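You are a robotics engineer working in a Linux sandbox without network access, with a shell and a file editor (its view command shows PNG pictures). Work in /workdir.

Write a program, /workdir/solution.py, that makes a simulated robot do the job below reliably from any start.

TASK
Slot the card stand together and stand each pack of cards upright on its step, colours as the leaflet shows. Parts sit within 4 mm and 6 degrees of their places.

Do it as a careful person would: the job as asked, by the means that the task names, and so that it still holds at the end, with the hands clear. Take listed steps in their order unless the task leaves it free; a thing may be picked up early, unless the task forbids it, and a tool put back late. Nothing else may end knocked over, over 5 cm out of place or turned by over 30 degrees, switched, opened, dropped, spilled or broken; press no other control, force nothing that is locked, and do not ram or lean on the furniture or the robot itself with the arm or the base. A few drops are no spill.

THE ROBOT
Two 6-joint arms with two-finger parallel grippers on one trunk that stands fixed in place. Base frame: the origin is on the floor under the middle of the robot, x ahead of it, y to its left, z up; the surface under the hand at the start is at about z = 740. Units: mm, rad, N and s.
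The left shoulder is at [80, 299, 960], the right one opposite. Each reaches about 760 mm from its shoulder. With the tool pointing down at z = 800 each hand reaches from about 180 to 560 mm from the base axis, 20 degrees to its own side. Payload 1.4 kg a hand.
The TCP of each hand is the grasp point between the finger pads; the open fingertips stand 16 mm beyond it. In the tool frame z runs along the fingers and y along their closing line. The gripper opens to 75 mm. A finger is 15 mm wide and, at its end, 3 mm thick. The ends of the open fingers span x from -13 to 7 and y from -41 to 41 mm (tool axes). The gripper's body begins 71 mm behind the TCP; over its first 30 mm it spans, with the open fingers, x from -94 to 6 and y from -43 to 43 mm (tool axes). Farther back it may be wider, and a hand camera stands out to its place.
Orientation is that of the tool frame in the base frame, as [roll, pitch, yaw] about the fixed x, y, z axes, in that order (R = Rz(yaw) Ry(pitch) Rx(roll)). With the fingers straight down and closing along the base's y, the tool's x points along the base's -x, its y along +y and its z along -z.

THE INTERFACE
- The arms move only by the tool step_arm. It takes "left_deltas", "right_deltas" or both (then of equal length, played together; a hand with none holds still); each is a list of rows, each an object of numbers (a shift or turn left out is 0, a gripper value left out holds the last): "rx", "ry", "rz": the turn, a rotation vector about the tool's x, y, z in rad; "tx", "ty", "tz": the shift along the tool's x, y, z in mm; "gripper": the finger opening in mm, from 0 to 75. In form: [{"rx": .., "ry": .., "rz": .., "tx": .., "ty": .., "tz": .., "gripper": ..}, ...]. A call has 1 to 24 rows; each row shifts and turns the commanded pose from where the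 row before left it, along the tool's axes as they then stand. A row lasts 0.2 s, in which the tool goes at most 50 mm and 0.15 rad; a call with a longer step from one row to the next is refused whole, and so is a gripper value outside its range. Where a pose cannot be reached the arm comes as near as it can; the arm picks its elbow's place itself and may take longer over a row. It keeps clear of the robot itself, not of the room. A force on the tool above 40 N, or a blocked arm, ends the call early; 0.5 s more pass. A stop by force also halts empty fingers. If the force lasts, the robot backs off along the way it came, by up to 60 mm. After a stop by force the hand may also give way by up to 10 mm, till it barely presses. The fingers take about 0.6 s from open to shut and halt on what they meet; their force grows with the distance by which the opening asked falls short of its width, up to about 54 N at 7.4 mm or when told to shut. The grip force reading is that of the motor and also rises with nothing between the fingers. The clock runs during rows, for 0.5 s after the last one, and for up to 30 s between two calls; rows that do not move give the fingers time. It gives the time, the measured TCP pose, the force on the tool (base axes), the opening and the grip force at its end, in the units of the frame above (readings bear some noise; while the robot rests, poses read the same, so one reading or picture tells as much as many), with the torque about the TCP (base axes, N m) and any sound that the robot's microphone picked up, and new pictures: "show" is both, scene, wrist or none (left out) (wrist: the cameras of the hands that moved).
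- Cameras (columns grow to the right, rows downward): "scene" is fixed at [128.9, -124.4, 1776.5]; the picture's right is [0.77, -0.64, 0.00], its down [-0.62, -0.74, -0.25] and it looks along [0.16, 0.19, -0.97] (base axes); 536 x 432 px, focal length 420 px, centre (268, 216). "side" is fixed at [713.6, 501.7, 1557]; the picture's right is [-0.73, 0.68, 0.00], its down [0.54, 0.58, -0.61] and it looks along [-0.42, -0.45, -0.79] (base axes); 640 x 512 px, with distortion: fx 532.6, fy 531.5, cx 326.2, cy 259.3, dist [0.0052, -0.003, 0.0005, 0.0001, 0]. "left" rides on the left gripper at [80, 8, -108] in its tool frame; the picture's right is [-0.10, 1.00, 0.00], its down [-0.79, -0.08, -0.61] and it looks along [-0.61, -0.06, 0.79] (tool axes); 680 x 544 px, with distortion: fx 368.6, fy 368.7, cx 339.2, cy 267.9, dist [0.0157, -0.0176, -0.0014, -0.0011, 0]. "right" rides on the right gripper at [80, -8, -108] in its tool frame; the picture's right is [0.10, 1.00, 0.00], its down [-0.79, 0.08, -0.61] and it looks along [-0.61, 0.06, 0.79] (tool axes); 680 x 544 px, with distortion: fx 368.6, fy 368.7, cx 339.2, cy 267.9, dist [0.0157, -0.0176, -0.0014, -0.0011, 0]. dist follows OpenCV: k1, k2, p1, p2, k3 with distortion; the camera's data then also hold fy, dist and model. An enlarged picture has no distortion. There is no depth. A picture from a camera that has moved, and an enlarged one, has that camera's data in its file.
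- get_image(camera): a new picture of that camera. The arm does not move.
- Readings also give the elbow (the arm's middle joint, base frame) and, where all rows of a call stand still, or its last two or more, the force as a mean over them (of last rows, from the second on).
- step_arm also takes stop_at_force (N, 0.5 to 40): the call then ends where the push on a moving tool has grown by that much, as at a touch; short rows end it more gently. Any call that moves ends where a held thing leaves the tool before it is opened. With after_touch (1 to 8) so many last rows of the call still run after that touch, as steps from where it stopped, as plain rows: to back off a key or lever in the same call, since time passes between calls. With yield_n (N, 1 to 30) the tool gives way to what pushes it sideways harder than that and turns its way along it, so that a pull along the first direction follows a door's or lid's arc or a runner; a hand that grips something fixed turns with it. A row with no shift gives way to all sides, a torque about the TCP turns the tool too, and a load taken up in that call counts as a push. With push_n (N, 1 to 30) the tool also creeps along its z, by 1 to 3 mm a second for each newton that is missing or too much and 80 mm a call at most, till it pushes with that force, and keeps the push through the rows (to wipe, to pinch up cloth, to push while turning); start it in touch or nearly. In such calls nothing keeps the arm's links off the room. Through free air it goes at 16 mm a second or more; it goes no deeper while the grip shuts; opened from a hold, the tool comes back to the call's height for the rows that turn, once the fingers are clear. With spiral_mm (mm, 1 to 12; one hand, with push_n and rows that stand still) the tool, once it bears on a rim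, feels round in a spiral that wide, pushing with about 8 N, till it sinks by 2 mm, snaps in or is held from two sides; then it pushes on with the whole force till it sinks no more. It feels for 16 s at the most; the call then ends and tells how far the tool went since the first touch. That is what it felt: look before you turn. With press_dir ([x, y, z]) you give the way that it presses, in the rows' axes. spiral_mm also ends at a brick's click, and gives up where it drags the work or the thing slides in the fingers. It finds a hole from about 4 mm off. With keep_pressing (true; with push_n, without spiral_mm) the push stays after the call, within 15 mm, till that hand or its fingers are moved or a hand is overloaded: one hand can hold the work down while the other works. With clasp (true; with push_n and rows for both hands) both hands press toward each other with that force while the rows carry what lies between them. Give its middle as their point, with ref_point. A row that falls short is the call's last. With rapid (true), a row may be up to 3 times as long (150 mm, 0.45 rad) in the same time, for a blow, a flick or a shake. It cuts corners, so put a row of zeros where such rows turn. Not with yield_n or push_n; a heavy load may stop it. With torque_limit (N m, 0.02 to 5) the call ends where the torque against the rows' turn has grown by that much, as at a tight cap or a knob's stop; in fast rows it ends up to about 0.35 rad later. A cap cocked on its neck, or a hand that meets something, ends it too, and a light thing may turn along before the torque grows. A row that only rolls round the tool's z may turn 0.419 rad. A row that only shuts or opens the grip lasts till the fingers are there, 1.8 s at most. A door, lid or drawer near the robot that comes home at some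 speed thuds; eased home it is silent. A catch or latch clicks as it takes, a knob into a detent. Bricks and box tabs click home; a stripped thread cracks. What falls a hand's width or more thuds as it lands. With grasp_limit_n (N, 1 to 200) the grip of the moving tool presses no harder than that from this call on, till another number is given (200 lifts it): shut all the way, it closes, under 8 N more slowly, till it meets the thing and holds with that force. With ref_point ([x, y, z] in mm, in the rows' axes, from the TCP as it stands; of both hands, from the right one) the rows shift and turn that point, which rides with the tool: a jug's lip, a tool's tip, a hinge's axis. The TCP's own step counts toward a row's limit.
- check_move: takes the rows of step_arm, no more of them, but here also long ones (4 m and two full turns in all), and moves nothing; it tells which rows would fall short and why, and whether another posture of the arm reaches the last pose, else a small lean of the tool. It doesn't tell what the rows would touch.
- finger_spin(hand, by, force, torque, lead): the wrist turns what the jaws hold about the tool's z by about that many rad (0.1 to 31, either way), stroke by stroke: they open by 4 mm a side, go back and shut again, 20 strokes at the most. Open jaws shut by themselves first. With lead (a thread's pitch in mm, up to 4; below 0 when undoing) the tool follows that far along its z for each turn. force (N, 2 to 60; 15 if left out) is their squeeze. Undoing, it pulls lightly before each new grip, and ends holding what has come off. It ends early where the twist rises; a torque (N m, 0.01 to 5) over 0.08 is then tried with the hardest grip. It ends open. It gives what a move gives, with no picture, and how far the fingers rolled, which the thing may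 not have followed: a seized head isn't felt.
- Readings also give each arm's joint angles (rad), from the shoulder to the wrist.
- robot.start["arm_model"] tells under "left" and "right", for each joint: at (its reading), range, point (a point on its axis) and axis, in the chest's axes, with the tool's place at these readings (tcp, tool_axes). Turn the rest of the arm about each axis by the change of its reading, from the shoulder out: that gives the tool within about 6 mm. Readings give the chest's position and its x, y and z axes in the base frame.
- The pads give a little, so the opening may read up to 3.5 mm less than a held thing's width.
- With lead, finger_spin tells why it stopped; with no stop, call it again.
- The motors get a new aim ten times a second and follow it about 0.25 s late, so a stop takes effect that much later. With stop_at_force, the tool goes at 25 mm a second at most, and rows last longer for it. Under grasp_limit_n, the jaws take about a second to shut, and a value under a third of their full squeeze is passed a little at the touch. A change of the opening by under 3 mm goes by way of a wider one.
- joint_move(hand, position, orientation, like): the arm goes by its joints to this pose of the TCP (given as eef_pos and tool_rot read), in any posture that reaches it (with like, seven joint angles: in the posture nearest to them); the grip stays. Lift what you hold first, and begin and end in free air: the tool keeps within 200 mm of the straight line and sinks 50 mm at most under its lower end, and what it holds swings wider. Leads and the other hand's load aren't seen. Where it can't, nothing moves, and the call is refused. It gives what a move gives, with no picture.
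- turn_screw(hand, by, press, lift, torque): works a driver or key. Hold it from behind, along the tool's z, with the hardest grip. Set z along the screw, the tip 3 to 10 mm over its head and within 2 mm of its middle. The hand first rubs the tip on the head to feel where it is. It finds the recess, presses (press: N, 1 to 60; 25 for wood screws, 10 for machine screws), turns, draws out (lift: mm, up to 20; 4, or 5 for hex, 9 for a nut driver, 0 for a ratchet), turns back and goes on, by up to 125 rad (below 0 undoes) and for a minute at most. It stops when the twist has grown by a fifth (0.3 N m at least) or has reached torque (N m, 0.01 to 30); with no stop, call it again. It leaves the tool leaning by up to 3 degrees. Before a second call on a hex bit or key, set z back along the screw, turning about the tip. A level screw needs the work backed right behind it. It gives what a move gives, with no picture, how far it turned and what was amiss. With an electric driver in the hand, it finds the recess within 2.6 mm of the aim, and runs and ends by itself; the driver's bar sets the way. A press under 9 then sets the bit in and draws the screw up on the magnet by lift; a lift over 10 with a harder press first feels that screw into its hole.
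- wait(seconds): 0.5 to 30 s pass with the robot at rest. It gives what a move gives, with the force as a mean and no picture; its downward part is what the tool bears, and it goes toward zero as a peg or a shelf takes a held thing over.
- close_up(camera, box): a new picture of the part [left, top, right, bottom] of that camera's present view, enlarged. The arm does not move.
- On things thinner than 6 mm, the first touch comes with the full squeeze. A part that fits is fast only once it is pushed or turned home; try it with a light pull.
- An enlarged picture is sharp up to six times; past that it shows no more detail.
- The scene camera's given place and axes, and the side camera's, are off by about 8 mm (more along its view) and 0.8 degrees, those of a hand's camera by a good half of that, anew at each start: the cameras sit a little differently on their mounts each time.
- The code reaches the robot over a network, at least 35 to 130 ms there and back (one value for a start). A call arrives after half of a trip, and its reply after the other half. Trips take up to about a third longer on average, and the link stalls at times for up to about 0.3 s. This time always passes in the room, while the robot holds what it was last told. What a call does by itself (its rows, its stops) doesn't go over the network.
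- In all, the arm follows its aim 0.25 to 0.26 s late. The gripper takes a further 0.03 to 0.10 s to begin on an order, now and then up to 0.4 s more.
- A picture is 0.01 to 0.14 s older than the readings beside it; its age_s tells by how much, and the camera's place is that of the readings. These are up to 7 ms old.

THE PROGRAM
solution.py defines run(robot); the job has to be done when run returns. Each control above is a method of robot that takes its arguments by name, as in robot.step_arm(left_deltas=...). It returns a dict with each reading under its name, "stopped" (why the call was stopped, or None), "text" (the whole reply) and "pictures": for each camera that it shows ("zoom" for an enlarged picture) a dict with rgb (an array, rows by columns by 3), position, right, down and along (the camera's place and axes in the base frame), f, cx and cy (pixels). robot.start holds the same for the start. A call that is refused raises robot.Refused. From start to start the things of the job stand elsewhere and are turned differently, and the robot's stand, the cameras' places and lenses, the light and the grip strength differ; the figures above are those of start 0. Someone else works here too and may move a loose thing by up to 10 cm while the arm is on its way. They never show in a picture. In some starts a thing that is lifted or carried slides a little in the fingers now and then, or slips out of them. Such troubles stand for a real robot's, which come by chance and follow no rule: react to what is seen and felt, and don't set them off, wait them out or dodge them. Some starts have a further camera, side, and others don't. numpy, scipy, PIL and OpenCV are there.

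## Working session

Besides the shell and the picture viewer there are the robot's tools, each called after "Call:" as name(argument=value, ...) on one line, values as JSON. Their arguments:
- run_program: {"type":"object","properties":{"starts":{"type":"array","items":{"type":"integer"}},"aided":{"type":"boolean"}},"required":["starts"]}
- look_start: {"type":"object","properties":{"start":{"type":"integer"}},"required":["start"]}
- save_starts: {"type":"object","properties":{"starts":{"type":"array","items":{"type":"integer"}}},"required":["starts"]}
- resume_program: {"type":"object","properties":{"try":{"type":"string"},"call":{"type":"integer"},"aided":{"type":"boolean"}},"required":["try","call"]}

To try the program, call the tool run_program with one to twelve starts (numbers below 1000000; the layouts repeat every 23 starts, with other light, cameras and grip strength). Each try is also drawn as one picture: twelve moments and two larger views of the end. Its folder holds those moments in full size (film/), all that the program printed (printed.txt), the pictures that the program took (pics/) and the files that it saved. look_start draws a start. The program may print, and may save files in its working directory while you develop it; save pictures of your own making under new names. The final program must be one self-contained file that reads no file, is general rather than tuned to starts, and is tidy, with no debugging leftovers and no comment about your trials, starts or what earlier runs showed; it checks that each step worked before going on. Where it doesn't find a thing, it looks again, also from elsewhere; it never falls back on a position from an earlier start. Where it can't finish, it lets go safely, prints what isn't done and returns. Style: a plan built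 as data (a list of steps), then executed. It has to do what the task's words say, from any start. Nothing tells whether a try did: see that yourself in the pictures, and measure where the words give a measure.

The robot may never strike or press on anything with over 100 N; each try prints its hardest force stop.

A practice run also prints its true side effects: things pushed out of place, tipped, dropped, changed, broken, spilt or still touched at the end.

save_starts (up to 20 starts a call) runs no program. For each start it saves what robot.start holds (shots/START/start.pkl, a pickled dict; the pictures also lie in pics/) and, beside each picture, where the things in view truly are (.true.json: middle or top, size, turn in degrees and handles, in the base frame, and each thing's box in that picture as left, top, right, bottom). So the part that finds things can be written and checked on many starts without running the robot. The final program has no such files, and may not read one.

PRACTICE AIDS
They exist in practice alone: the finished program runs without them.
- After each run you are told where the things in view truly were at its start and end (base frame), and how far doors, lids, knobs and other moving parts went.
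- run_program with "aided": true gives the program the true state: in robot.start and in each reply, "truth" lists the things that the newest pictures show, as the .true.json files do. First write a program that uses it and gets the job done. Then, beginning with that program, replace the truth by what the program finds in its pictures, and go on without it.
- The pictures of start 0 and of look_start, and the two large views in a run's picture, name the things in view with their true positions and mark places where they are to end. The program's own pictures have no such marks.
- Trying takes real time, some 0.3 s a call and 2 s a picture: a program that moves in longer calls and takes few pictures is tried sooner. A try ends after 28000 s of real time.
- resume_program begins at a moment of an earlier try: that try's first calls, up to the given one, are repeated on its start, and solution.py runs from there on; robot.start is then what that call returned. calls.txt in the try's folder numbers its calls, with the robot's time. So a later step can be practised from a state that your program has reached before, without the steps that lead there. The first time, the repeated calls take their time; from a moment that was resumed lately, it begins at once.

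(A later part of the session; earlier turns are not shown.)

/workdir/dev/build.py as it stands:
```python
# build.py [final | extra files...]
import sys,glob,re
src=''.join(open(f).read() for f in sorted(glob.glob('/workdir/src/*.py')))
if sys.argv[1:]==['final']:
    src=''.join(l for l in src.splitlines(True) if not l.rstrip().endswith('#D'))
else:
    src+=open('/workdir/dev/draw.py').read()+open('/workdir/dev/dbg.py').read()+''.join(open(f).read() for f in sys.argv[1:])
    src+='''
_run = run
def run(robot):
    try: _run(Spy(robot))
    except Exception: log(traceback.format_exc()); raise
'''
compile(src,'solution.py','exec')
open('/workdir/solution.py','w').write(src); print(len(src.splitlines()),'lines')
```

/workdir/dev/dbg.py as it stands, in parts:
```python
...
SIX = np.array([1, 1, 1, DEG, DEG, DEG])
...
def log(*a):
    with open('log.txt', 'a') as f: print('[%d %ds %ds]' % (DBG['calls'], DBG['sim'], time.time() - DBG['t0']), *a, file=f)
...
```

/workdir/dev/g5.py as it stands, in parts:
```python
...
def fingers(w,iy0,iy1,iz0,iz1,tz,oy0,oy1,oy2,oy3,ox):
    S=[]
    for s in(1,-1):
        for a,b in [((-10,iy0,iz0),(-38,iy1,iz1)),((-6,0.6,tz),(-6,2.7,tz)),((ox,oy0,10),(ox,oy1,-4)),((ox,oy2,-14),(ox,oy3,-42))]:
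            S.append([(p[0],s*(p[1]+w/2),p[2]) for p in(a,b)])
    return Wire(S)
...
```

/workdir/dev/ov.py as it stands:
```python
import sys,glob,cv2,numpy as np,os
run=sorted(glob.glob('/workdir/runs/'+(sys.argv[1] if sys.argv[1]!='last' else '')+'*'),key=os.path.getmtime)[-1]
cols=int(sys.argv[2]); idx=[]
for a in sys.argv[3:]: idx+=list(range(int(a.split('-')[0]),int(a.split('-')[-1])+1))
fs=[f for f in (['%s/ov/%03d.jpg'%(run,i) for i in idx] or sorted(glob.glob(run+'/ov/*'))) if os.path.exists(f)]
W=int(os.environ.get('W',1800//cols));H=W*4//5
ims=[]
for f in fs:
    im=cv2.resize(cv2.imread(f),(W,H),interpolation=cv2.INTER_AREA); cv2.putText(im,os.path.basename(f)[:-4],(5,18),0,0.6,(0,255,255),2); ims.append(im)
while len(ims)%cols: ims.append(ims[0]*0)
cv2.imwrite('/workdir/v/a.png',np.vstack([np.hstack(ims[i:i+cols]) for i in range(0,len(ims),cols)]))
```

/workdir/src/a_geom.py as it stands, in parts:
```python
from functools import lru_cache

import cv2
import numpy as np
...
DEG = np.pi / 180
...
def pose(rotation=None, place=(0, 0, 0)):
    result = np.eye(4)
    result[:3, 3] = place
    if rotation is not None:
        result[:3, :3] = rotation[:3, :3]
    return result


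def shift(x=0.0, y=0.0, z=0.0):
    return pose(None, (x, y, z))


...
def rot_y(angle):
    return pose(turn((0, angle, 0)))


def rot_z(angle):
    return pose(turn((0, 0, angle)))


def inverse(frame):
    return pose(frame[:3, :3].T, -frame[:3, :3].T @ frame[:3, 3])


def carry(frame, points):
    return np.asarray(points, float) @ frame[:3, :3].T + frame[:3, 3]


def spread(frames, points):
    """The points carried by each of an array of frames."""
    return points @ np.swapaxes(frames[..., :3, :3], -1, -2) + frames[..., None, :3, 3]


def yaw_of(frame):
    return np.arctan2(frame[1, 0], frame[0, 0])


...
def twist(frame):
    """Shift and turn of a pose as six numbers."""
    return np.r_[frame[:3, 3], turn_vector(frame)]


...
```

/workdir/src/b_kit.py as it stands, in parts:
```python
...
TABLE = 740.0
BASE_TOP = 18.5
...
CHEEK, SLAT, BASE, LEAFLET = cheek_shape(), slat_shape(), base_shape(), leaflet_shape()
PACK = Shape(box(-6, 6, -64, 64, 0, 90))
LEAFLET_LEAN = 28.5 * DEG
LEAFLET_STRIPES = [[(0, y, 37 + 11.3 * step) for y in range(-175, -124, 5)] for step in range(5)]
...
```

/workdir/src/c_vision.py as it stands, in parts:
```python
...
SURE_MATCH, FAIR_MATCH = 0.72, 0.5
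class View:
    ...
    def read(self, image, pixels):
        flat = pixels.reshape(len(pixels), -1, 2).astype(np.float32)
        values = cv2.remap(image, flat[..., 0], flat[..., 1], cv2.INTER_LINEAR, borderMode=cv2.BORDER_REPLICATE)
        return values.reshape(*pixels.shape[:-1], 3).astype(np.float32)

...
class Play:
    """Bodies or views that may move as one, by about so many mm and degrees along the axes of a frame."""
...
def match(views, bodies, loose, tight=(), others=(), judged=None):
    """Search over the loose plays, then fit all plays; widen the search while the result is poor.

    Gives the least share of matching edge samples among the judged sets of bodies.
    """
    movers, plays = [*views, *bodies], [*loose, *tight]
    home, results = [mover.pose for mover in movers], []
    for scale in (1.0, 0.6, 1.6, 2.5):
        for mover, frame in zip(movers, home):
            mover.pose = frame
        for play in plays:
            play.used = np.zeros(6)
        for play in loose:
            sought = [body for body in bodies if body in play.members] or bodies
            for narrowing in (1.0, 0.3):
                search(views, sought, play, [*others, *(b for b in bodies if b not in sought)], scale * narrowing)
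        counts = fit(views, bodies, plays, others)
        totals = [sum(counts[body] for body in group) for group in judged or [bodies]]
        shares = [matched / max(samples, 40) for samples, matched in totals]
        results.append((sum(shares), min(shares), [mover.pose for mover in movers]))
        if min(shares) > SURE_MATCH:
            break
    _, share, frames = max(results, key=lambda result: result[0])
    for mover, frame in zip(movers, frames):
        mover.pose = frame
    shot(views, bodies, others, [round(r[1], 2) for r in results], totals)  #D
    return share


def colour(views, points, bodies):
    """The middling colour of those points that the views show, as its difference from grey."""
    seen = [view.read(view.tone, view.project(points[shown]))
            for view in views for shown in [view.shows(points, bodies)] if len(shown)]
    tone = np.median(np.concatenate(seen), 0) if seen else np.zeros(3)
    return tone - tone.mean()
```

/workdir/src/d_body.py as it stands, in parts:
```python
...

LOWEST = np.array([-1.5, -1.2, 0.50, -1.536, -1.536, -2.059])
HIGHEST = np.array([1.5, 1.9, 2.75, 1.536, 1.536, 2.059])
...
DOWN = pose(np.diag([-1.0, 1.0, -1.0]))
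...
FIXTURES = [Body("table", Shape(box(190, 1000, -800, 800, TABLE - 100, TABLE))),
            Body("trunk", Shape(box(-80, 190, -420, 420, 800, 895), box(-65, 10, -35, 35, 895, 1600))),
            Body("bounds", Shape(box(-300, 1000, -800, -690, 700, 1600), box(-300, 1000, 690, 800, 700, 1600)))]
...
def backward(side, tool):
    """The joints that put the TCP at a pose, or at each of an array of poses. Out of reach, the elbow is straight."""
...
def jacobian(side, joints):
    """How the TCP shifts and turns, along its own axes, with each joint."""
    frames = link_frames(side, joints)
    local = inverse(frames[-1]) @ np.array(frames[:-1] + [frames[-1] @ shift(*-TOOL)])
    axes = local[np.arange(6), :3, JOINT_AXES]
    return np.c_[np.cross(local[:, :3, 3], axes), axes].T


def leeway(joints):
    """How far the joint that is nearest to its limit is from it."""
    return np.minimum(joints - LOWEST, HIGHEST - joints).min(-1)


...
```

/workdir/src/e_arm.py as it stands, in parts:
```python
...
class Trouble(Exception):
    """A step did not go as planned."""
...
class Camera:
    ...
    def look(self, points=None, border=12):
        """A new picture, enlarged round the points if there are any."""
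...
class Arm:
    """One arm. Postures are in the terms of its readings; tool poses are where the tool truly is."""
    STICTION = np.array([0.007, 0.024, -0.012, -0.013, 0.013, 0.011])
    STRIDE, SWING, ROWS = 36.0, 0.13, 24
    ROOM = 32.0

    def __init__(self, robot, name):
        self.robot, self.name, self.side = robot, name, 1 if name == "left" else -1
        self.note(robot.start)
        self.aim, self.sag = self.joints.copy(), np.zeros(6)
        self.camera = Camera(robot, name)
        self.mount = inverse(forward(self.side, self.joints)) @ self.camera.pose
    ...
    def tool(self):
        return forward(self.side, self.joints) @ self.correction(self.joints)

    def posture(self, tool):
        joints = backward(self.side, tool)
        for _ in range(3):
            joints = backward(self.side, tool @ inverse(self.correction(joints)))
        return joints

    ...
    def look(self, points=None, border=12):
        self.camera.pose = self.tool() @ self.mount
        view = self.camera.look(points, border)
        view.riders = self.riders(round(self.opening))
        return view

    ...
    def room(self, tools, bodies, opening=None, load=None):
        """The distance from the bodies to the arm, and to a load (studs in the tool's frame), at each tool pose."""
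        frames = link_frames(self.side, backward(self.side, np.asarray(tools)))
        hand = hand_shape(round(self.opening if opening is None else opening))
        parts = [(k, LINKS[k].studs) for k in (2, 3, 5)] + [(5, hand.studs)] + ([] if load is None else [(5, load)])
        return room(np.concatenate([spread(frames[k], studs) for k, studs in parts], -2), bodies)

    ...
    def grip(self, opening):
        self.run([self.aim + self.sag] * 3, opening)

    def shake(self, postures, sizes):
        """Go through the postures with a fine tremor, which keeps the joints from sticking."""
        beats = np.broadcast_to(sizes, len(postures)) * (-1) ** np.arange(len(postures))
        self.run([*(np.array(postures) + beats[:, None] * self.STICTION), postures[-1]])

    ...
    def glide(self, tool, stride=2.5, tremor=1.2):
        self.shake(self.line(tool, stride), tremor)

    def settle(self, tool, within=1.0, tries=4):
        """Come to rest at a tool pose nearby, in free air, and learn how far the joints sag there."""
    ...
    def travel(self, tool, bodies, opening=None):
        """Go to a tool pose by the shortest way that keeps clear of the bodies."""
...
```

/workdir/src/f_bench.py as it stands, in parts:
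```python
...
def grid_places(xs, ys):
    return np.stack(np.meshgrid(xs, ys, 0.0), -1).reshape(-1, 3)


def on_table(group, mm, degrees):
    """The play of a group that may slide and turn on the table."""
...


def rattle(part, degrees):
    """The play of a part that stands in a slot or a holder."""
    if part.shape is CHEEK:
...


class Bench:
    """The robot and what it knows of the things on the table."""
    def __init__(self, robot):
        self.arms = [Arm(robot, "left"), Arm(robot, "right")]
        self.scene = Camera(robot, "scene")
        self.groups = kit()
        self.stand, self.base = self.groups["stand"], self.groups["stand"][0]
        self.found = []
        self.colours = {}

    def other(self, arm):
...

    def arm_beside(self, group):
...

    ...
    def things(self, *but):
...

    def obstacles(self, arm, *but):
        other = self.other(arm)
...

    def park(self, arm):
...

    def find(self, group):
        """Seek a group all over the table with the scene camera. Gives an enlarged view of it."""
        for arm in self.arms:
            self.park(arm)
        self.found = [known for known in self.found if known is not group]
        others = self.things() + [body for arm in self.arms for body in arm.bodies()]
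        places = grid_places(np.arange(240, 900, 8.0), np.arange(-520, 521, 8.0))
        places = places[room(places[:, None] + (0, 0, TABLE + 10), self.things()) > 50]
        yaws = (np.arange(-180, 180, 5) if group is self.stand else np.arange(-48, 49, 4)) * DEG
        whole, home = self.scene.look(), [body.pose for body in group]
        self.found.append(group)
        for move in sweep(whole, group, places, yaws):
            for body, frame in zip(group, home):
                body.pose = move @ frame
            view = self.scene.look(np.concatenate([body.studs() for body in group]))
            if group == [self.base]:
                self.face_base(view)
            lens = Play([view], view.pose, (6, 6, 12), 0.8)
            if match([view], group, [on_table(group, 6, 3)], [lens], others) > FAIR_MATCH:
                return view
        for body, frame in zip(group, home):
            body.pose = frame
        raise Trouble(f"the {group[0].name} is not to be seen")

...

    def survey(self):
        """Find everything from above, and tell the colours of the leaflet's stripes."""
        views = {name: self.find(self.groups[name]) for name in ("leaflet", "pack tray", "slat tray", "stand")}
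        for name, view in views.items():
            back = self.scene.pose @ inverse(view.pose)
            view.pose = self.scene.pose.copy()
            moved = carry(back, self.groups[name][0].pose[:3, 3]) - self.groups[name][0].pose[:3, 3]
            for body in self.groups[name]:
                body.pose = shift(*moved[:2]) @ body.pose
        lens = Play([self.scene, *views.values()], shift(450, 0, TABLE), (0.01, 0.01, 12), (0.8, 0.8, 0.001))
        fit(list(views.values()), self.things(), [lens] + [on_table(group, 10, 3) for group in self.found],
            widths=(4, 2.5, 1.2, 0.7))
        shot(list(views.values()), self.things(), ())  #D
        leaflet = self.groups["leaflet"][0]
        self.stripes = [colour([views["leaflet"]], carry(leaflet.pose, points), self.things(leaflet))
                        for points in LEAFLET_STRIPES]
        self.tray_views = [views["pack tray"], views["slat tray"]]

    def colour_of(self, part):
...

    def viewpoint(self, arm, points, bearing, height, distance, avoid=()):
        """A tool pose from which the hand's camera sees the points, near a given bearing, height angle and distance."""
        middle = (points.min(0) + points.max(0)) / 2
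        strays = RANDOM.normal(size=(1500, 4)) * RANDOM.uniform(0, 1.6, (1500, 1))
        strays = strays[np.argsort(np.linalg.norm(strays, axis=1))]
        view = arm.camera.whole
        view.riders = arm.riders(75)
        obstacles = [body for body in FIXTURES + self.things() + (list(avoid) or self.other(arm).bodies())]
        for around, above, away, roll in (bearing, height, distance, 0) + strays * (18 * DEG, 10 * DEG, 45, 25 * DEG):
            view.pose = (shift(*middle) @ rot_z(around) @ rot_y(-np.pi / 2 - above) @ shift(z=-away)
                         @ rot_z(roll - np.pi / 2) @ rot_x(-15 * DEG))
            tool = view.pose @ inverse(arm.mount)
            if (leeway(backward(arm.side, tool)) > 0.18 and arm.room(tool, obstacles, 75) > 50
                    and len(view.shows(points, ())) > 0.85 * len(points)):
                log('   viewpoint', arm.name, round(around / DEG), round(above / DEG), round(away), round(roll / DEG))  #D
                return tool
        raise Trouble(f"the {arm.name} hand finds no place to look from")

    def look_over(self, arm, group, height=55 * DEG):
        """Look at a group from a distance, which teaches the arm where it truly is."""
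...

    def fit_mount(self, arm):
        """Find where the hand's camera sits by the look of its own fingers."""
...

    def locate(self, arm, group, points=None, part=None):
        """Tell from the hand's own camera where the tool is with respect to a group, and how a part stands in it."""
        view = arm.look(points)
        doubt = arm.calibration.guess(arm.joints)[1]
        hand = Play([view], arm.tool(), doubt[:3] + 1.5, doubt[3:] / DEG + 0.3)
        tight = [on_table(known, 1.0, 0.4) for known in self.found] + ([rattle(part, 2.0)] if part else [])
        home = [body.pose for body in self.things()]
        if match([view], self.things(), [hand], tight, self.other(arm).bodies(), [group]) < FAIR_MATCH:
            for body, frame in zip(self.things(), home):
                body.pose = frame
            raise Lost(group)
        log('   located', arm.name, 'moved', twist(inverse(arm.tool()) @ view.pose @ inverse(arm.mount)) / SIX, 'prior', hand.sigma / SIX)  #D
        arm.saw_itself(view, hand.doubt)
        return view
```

View /workdir/v/a.png

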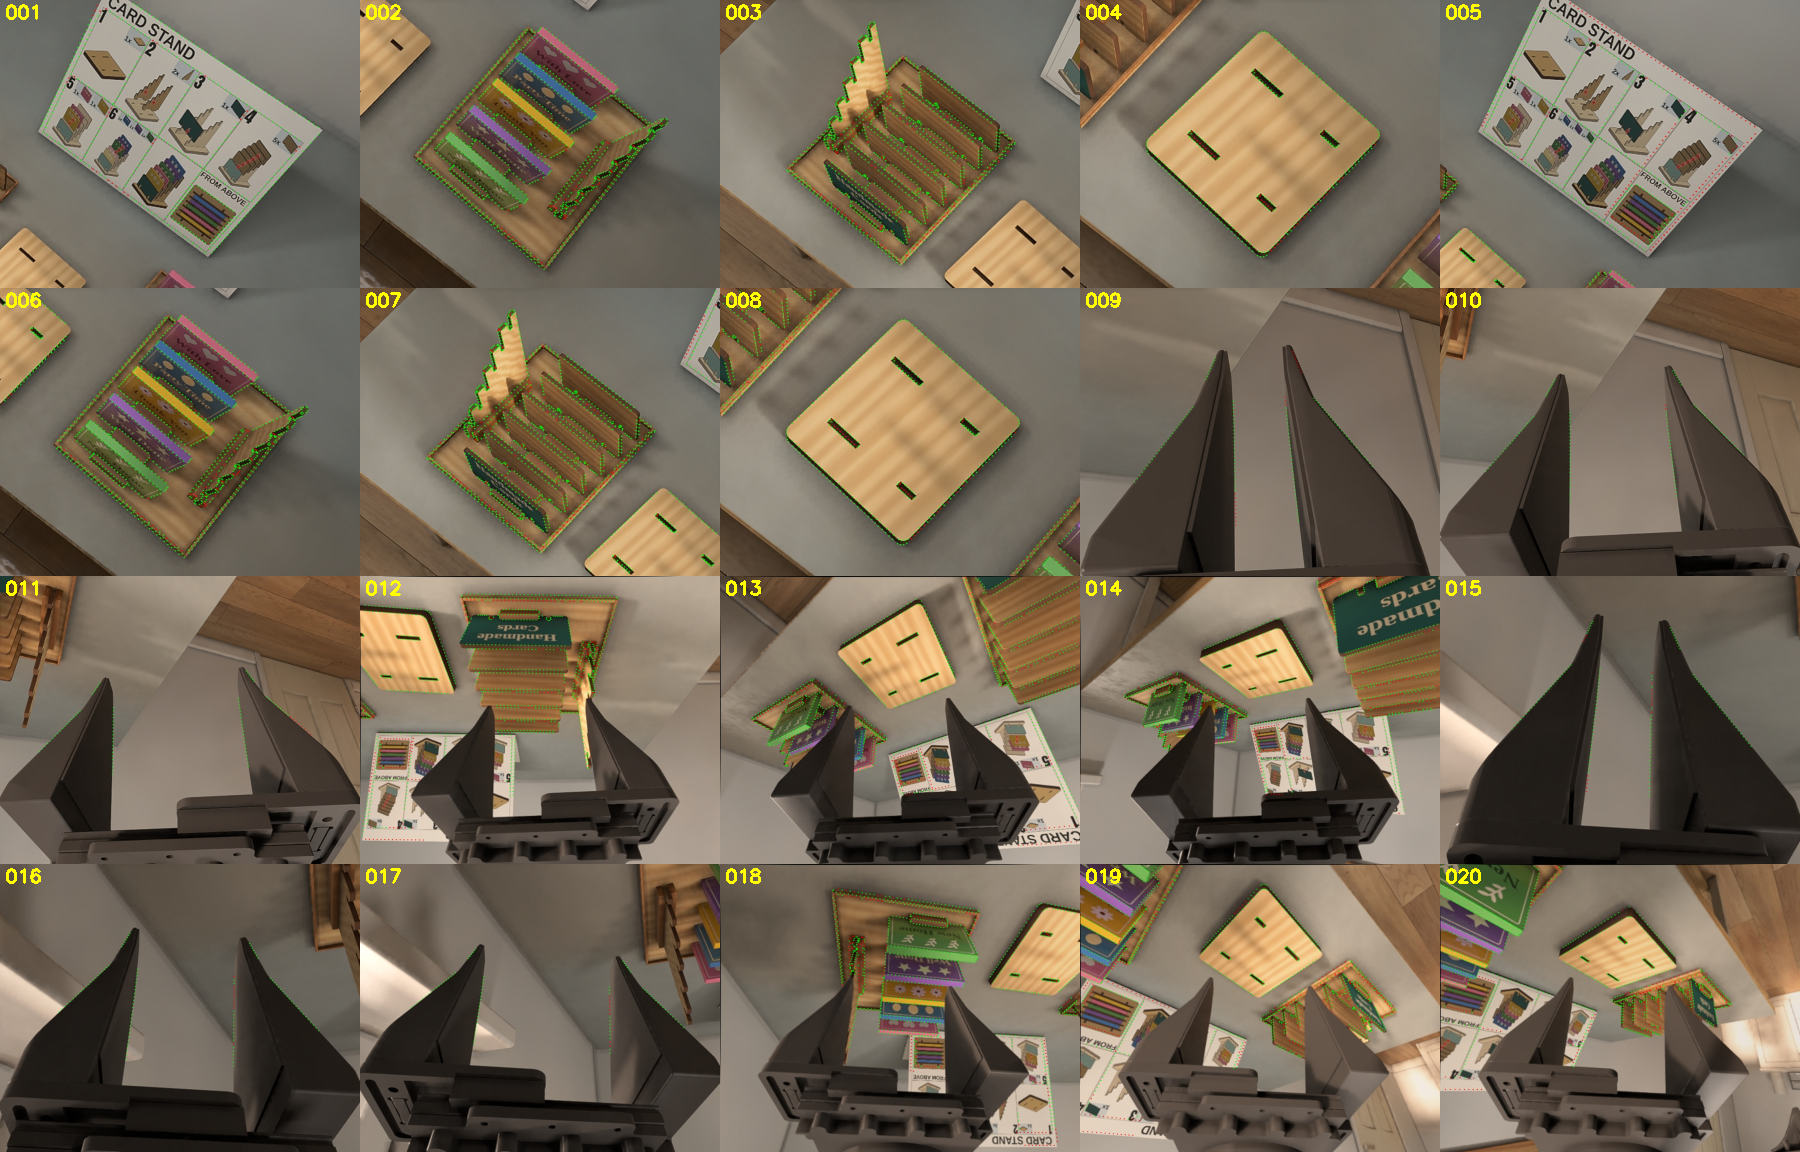

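```bash
cd /workdir; python3 - <<'EOF'
s=open('/workdir/src/f_bench.py').read()
a=s.index("    def survey(self):"); b=s.index("    def viewpoint(")
s=s[:a]+'''    def survey(self):
        """Find everything from above, and read the colours of the packs, front to back, off the leaflet."""
        leaflet, view = self.groups["leaflet"][0], self.find(self.groups["leaflet"])
        self.stripes = np.array([colour([view], carry(leaflet.pose, points), ()) for points in LEAFLET_STRIPES])
        groups = [self.groups["pack tray"], self.groups["slat tray"], self.stand]
        self.overviews = [self.find(group) for group in groups]
        for view in self.overviews:
            view.pose = self.scene.pose
        lens = Play([self.scene, *self.overviews], shift(*self.base.pose[:3, 3]), (0.01, 0.01, 12), (0.8, 0.8, 0.001))
        match(self.overviews, self.things(leaflet), [on_table(group, 2, 1) for group in groups], [lens], judged=groups)

    def colour_of(self, part):
        """The colour of a pack's plain top, or of a slat's faces."""
        levels = [(0, 90.2)] if part.shape is PACK else [(x, z) for x in (-3.2, 3.2) for z in range(30, 82, 5)]
        points = [(x, y, z) for x, z in levels for y in range(-55, 56, 5)]
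        return colour(self.overviews, carry(part.pose, points), self.things())

'''+s[b:]
s=s.replace('''            lens = Play([view], view.pose, (6, 6, 12), 0.8)
''','''            lens = Play([view], shift(*group[0].pose[:3, 3]), (0.01, 0.01, 12), (0.8, 0.8, 0.001))
''')
s=s.replace("        self.colours = {}\n","        self.stripes, self.overviews = None, []\n")
s=s.replace('''        tight = [on_table(known, 1.0, 0.4) for known in self.found] + ([rattle(part, 2.0)] if part else [])
        home = [body.pose for body in self.things()]
        if match([view], self.things(), [hand], tight, self.other(arm).bodies(), [group]) < FAIR_MATCH:
            for body, frame in zip(self.things(), home):''','''        tight = [on_table(known, 1.0, 0.4) for known in self.found] + ([rattle(part, 2.0)] if part else [])
        bodies = self.things(*self.groups["leaflet"])
        home = [body.pose for body in bodies]
        if match([view], bodies, [hand], tight, self.other(arm).bodies(), [group]) < FAIR_MATCH:
            for body, frame in zip(bodies, home):''')
open('/workdir/src/f_bench.py','w').write(s)
s=open('/workdir/src/d_body.py').read()
s=s.replace("-1.2, 0.50,","-1.2, 0.42,")
open('/workdir/src/d_body.py','w').write(s)
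s=open('/workdir/src/c_vision.py').read()
s=s.replace("[round(r[1], 2) for r in results], totals)","np.array([r[1] for r in results]), np.ravel(totals))")
open('/workdir/src/c_vision.py','w').write(s)
EOF
cat > src/g_base.py <<'EOF'


# ---------------------------------------------------------------- setting out the base

def between(start, end, mm, degrees):
    """Level poses from one to another, in steps of at most so many mm and degrees; poses as (x, y, yaw)."""
    count = int(max(np.hypot(*(end - start)[:2]) / mm, abs(end[2] - start[2]) / (degrees * DEG))) + 1
    return np.linspace(start, end, count + 1)[1:]


def base_pose(spot):
    return shift(spot[0], spot[1], TABLE + BASE_TOP) @ rot_z(spot[2])


def base_spots(bench):
    """Where the base has most room to turn, and where both hands reach it best with its front to the robot."""
    trays = [bench.groups[name][0] for name in ("slat tray", "pack tray")]
    middle = np.mean([tray.pose[:2, 3] for tray in trays], 0)
    spots = grid_places(middle[0] - 80, middle[1] + np.arange(-90, 91, 3.0))
    hub = spots[room(spots[:, None] + (0, 0, TABLE + 10), trays, 200.0).argmax()]
    rooms = room(spread(np.array(list(map(base_pose, spots))), BASE.studs), bench.things(bench.base))
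    return hub, spots[np.argmin(np.abs(spots[:, 1] + 15) - 10 * np.minimum(rooms, 35))]


def plan_base_move(bench, hub, goal):
    """The arm and grasp that bring the base nearest to its goal in one go, and the base's way."""
    start = np.r_[bench.base.pose[:2, 3], yaw_of(bench.base.pose)]
    plans = []
    for yaw in (start[2], start[2] - 2 * np.pi * np.sign(start[2])):
        stops = [np.r_[start[:2], yaw], *([np.r_[hub[:2], yaw], hub] if abs(yaw) > 15 * DEG else []), goal]
        way = np.concatenate([stops[:1]] + [between(a, b, 15, 7) for a, b in zip(stops, stops[1:])])
        frames = np.array(list(map(base_pose, way)))
        for arm, side, flip, tilt in product(bench.arms, (-1, 1), (0, np.pi), (20, 8, 35)):
            grasp = shift(37, 67.7 * side, -8.5) @ rot_z(flip) @ DOWN @ rot_y(-tilt * DEG) @ shift(z=-16)
            play = np.minimum.accumulate(leeway(backward(arm.side, frames @ grasp)))
            count = np.sum(play > 0.14) * (leeway(backward(arm.side, frames[0] @ shift(z=70) @ grasp)) > 0.1)
            if count:
                rooms = arm.room(frames[:count] @ grasp, FIXTURES[1:] + bench.things(bench.base), 42)
                count = np.sum(np.minimum.accumulate(rooms) > 15)
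            if count > 1:
                cost = len(way) - count + 0.1 * count + 6 * (count < len(way)) + abs(tilt - 20) / 10
                cost -= 3 * min(play[count - 1], 0.4) + min(rooms[:count].min(), 40) / 15
                plans.append((cost, arm, grasp, frames[:count]))
    if not plans:
        raise Trouble("no hand can take hold of the base")
    log('  base plans', len(plans), 'best', min(p[0] for p in plans), 'from', start / (1, 1, DEG), 'hub', hub, 'goal', goal)  #D
    return min(plans, key=lambda plan: plan[0])[1:]


def take_base(bench, arm, grasp):
    """Pinch the base's margin, with one fingertip in a long slot."""
    base = bench.base
    bench.park(bench.other(arm))
    arm.travel(base.pose @ shift(z=60) @ grasp, bench.obstacles(arm), 42)
    bench.locate(arm, bench.stand)
    for _ in range(8):
        arm.settle(base.pose @ shift(z=15) @ grasp)
        bench.locate(arm, bench.stand)
        miss = twist(inverse(base.pose @ shift(z=15) @ grasp) @ arm.tool())
        log('  base aim', miss / SIX)  #D
        if abs(miss[1] - 16 * miss[3]) < 0.9 and np.linalg.norm(miss[:3]) < 4 and np.linalg.norm(miss[3:]) < 2 * DEG:
            arm.glide(base.pose @ shift(z=-2) @ grasp, 1.0)
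            bench.locate(arm, bench.stand)
            log('  base dip', twist(inverse(base.pose) @ arm.tool() @ inverse(grasp)) / SIX)  #D
            if (arm.tool() @ inverse(grasp))[2, 3] < base.pose[2, 3] + 4:
                arm.grip(0)
                log('  base grip', arm.opening)  #D
                if 31 < arm.opening < 39:
                    arm.held, arm.hold = base, inverse(arm.tool()) @ base.pose
                    return
                arm.grip(42)
    raise Trouble("the fingers did not get hold of the base")


def set_out_base(bench):
    """Lay the base between the trays with its front to the robot, where both hands can work on it."""
    base = bench.base
    for _ in range(6):
        hub, goal = base_spots(bench)
        if np.hypot(*(base.pose[:2, 3] - goal[:2])) < 18 and abs(yaw_of(base.pose)) < 7 * DEG:
            return
        arm, grasp, way = plan_base_move(bench, hub, goal)
        take_base(bench, arm, grasp)
        arm.settle(shift(z=12) @ arm.tool(), within=4.0, tries=2)
        arm.run([arm.posture(frame @ shift(z=12) @ inverse(arm.hold)) for frame in way[1:]])
        arm.settle(way[-1] @ shift(z=8) @ inverse(arm.hold), within=4.0, tries=2)
        arm.glide(way[-1] @ shift(z=-8) @ inverse(arm.hold), 1.0)
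        arm.let_go(42)
        base.pose = base_pose(np.r_[base.pose[:2, 3], yaw_of(base.pose)])
        arm.glide(shift(z=55) @ arm.tool())
        bench.locate(arm, bench.stand, slid=4.0)
        log('  base now', base.pose[:3, 3], yaw_of(base.pose) / DEG, 'wanted', way[-1][:3, 3], yaw_of(way[-1]) / DEG)  #D
    raise Trouble("the base does not lie where the hands can work on it")
EOF
python3 - <<'EOF'
s=open('/workdir/src/a_geom.py').read()
s=s.replace('from functools import lru_cache\n','from functools import lru_cache\nfrom itertools import product\n')
open('/workdir/src/a_geom.py','w').write(s)
s=open('/workdir/src/e_arm.py').read()
s=s.replace('''    def shake(self''','''    def take(self, body):
        """Reckon from now on with a body in the fingers."""
        self.held, self.hold, self.bare_sag = body, inverse(self.tool()) @ body.pose, self.sag

    def let_go(self, opening):
        """Stop pressing, and open the fingers."""
        if self.held:
            self.sag, self.held = self.sag - self.load_sag(), None
        self.run([self.joints] * 2)
        self.grip(opening)

    def shake(self''')
s=s.replace('''        self.held, self.hold, self.bare_sag = body, inverse(self.tool()) @ body.pose, self.sag
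''','''        self.held, self.hold = body, inverse(self.tool()) @ body.pose

    def load_sag(self):
        """How far the joints give under the weight of the held body."""
        weight = self.tool()[2, :3] * -WEIGHTS[self.held.shape]
        lever = (inverse(self.tool()) @ self.held.middle())[:3, 3]
        return jacobian(self.side, self.joints).T @ np.r_[weight, np.cross(lever, weight)] / self.STIFFNESS
''')
s=s.replace('''    STRIDE, SWING''','''    STIFFNESS = np.array([80e3, 80e3, 80e3, 10e3, 10e3, 10e3])
    STRIDE, SWING''')
open('/workdir/src/e_arm.py','w').write(s)
s=open('/workdir/src/b_kit.py').read()
s=s.replace('LEAFLET_LEAN =','WEIGHTS = {BASE: 3.0, CHEEK: 0.5, SLAT: 0.45, PACK: 0.8}\nLEAFLET_LEAN =')
open('/workdir/src/b_kit.py','w').write(s)
s=open('/workdir/src/g_base.py').read()
s=s.replace('''                    arm.held, arm.hold = base, inverse(arm.tool()) @ base.pose
                    return
''','''                    return arm.take(base)
''').replace('''        arm.settle(shift(z=12) @ arm.tool(), within''','''        log('  load sag', arm.load_sag() * 1000)  #D
        arm.settle(shift(z=12) @ arm.tool(), within''')
open('/workdir/src/g_base.py','w').write(s)
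s=open('/workdir/src/f_bench.py').read()
s=s.replace("def locate(self, arm, group, points=None, part=None):","def locate(self, arm, group, part=None, slid=1.0):").replace("view = arm.look(points)\n        doubt","view = arm.look()\n        doubt")
s=s.replace('''        tight = [on_table(known, 1.0, 0.4) for known in self.found] + ([rattle(part, 2.0)] if part else [])
''','''        loose = [hand, on_table(group, slid, slid / 2)] + ([rattle(part, 2.0)] if part else [])
        tight = [on_table(known, 1.0, 0.4) for known in self.found if known is not group]
''').replace("match([view], bodies, [hand], tight","match([view], bodies, loose, tight")
open('/workdir/src/f_bench.py','w').write(s)
EOF
cat > dev/y1.py <<'EOF'
def run(robot):
    B=Bench(robot); B.survey()
    for arm in B.arms:
        B.fit_mount(arm)
        tray=[g for k,g in B.groups.items() if 'tray' in k and B.arm_beside(g) is arm][0]
        B.overviews.append(B.look_over(arm,tray))
        B.look_over(arm,B.stand)
        B.park(arm)
    log(B.stripes)
    for k in('slat tray','pack tray'): log(np.array([B.colour_of(p) for p in B.groups[k][2:]]))
    set_out_base(B)
EOF
python3 dev/build.py dev/y1.py
```

```text
1232 lines
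```

Call:
run_program(starts=[17], aided=true)

```text
start 17: the program ran to its end; ended at 114 s after 55 calls; force stops 0; side effects: none; picture: runs/013_start17/film.png
truly, at the start (base frame, mm): card stand base middle [466.0, 16.0, 749.0], turned -6.0 degrees; stepped cheek middle [507.0, 363.0, 838.0], turned -92.0 degrees; stepped cheek middle [507.0, -353.0, 838.0], turned -94.0 degrees; teal name slat middle [402.0, 249.0, 790.0], turned -92.0 degrees; plain slat middle [442.0, 248.0, 790.0], turned -92.0 degrees; plain slat middle [482.0, 246.0, 790.0], turned -92.0 degrees; plain slat middle [522.0, 244.0, 790.0], turned -92.0 degrees; plain slat middle [562.0, 243.0, 790.0], turned -92.0 degrees; plain slat middle [602.0, 241.0, 790.0], turned -92.0 degrees; yellow notecard pack middle [515.0, -237.0, 793.0], turned -94.0 degrees; pink notecard pack middle [613.0, -244.0, 793.0], turned -94.0 degrees; green notecard pack middle [417.0, -230.0, 793.0], turned -94.0 degrees; purple notecard pack middle [466.0, -234.0, 793.0], turned -94.0 degrees; blue notecard pack middle [564.0, -241.0, 793.0], turned -94.0 degrees; slat tray middle [503.0, 275.0, 756.0], turned -92.0 degrees; card pack tray middle [512.0, -273.0, 756.0], turned -94.0 degrees
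truly, at the end (base frame, mm): card stand base middle [428.0, -17.0, 749.0], turned -89.0 degrees; stepped cheek middle [507.0, 363.0, 838.0], turned -92.0 degrees; stepped cheek middle [507.0, -353.0, 838.0], turned -94.0 degrees; teal name slat middle [402.0, 249.0, 790.0], turned -92.0 degrees; plain slat middle [442.0, 248.0, 790.0], turned -92.0 degrees; plain slat middle [482.0, 246.0, 790.0], turned -92.0 degrees; plain slat middle [522.0, 244.0, 790.0], turned -92.0 degrees; plain slat middle [562.0, 243.0, 790.0], turned -92.0 degrees; plain slat middle [602.0, 241.0, 790.0], turned -92.0 degrees; yellow notecard pack middle [515.0, -237.0, 793.0], turned -94.0 degrees; pink notecard pack middle [613.0, -244.0, 793.0], turned -94.0 degrees; green notecard pack middle [417.0, -230.0, 793.0], turned -94.0 degrees; purple notecard pack middle [466.0, -234.0, 793.0], turned -94.0 degrees; blue notecard pack middle [564.0, -241.0, 793.0], turned -94.0 degrees; slat tray middle [503.0, 275.0, 756.0], turned -92.0 degrees; card pack tray middle [512.0, -273.0, 756.0], turned -94.0 degrees
```

```bash
cd /workdir; cut -c1-220 runs/013_start17/log.txt | tail -n +28; python3 dev/ov.py 013 3 20-31
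```

```text
[31 33s 41s]    located right moved [-0.58  0.43  3.42  0.64  0.42 -0.03] prior [7.8  7.11 5.78 1.17 1.39 1.07]
[31 33s 41s]    travel right via 0 checks 0 ends [60. 60.] goal [-0.67 -0.15  1.77  1.16 -0.06 -0.16]
[32 38s 44s] [[ 27.94  13.28 -41.22]
 [ 21.45 -14.93  -6.52]
 [ -4.76  17.93 -13.17]
 [  2.57 -15.9   13.32]
 [-23.04   0.42  22.62]]
[32 38s 44s] [[ -8.42   8.64  -0.22]
 [ 20.95   1.93 -22.88]
 [ 22.48   1.91 -24.39]
 [ 22.94   1.92 -24.86]
 [ 22.58   2.3  -24.88]
 [ 22.33   2.24 -24.57]]
[32 38s 44s] [[ -4.04  20.97 -16.92]
 [  5.89 -18.69  12.8 ]
 [ 34.36  18.53 -52.89]
 [-24.02   2.07  21.95]
 [ 22.49 -15.83  -6.66]]
[32 38s 44s]   base plans 8 best -1.346474906313697 from [442.99  17.93  83.42] hub [404.75   8.     0.  ] goal [404.75 -16.     0.  ]
[32 38s 44s]    travel right via 0 checks 0 ends [60.   49.28] goal [ 0.79  0.83  1.26  0.75 -0.22 -0.64]
[34 43s 49s]    shot 18 [0.94] [183 172]
[34 43s 49s]    located right moved [ 2.86 -2.48  2.95  0.15  0.55  0.09] prior [7.34 7.14 5.86 1.31 1.37 1.05]
[36 52s 55s]    settle right 1.9 sag [ 0.44 -0.42  2.4   0.25  0.39 -0.17]
[37 57s 57s]    settle right 2.78 sag [ 0.81  3.81  1.27  1.23 -0.48  0.49]
[38 62s 60s]    settle right 1.03 sag [ 1.27  3.13  2.31  0.16 -0.98  0.71]
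[39 67s 63s]    settle right 2.19 sag [ 1.23  3.71  3.88 -6.72 -2.31  0.06]
[40 67s 64s]    shot 19 [0.94] [183 172]
[40 67s 64s]    located right moved [-0.1   1.19  1.28 -0.14  0.12 -0.17] prior [4.34 4.42 3.3  0.75 0.71 0.81]
[40 67s 64s]   base aim [-1.46  0.33  2.54  0.01 -0.31 -0.36]
[42 72s 69s]    shot 20 [0.95] [186 176]
[42 72s 69s]    located right moved [-0.43  0.5   0.03 -0.04 -0.07 -0.05] prior [3.56 3.63 2.74 0.62 0.57 0.71]
[42 72s 69s]   base dip [ 0.57 -0.03  1.37  0.11 -0.09  0.25]
[43 73s 71s]   base grip 36.1
[43 73s 71s]   load sag [  0.36  18.28  10.26  14.87 -18.25   6.96]
[45 80s 78s]    settle right 10.82 sag [  0.76  13.78   5.35  13.05 -13.43   5.44]
[47 86s 85s]    settle right 3.83 sag [ -0.02  23.55  -2.65  22.77 -15.57   8.31]
[49 95s 93s]    settle right 4.53 sag [  2.69  19.03  18.24 -12.83  -8.9   11.11]
[50 101s 97s]    settle right 4.91 sag [ 1.45 16.15  8.52 -7.3  -8.72 11.64]
[55 114s 111s]    shot 21 [0.92] [179 164]
[55 114s 111s]    located right moved [ 4.6  -1.09  1.37  0.1  -0.24 -0.33] prior [7.3  6.38 6.26 1.34 1.39 1.03]
[55 114s 111s]   base now [403.13 -15.74 758.5 ] 0.2413736791909764 wanted [404.75 -16.   758.5 ] 0.0
```

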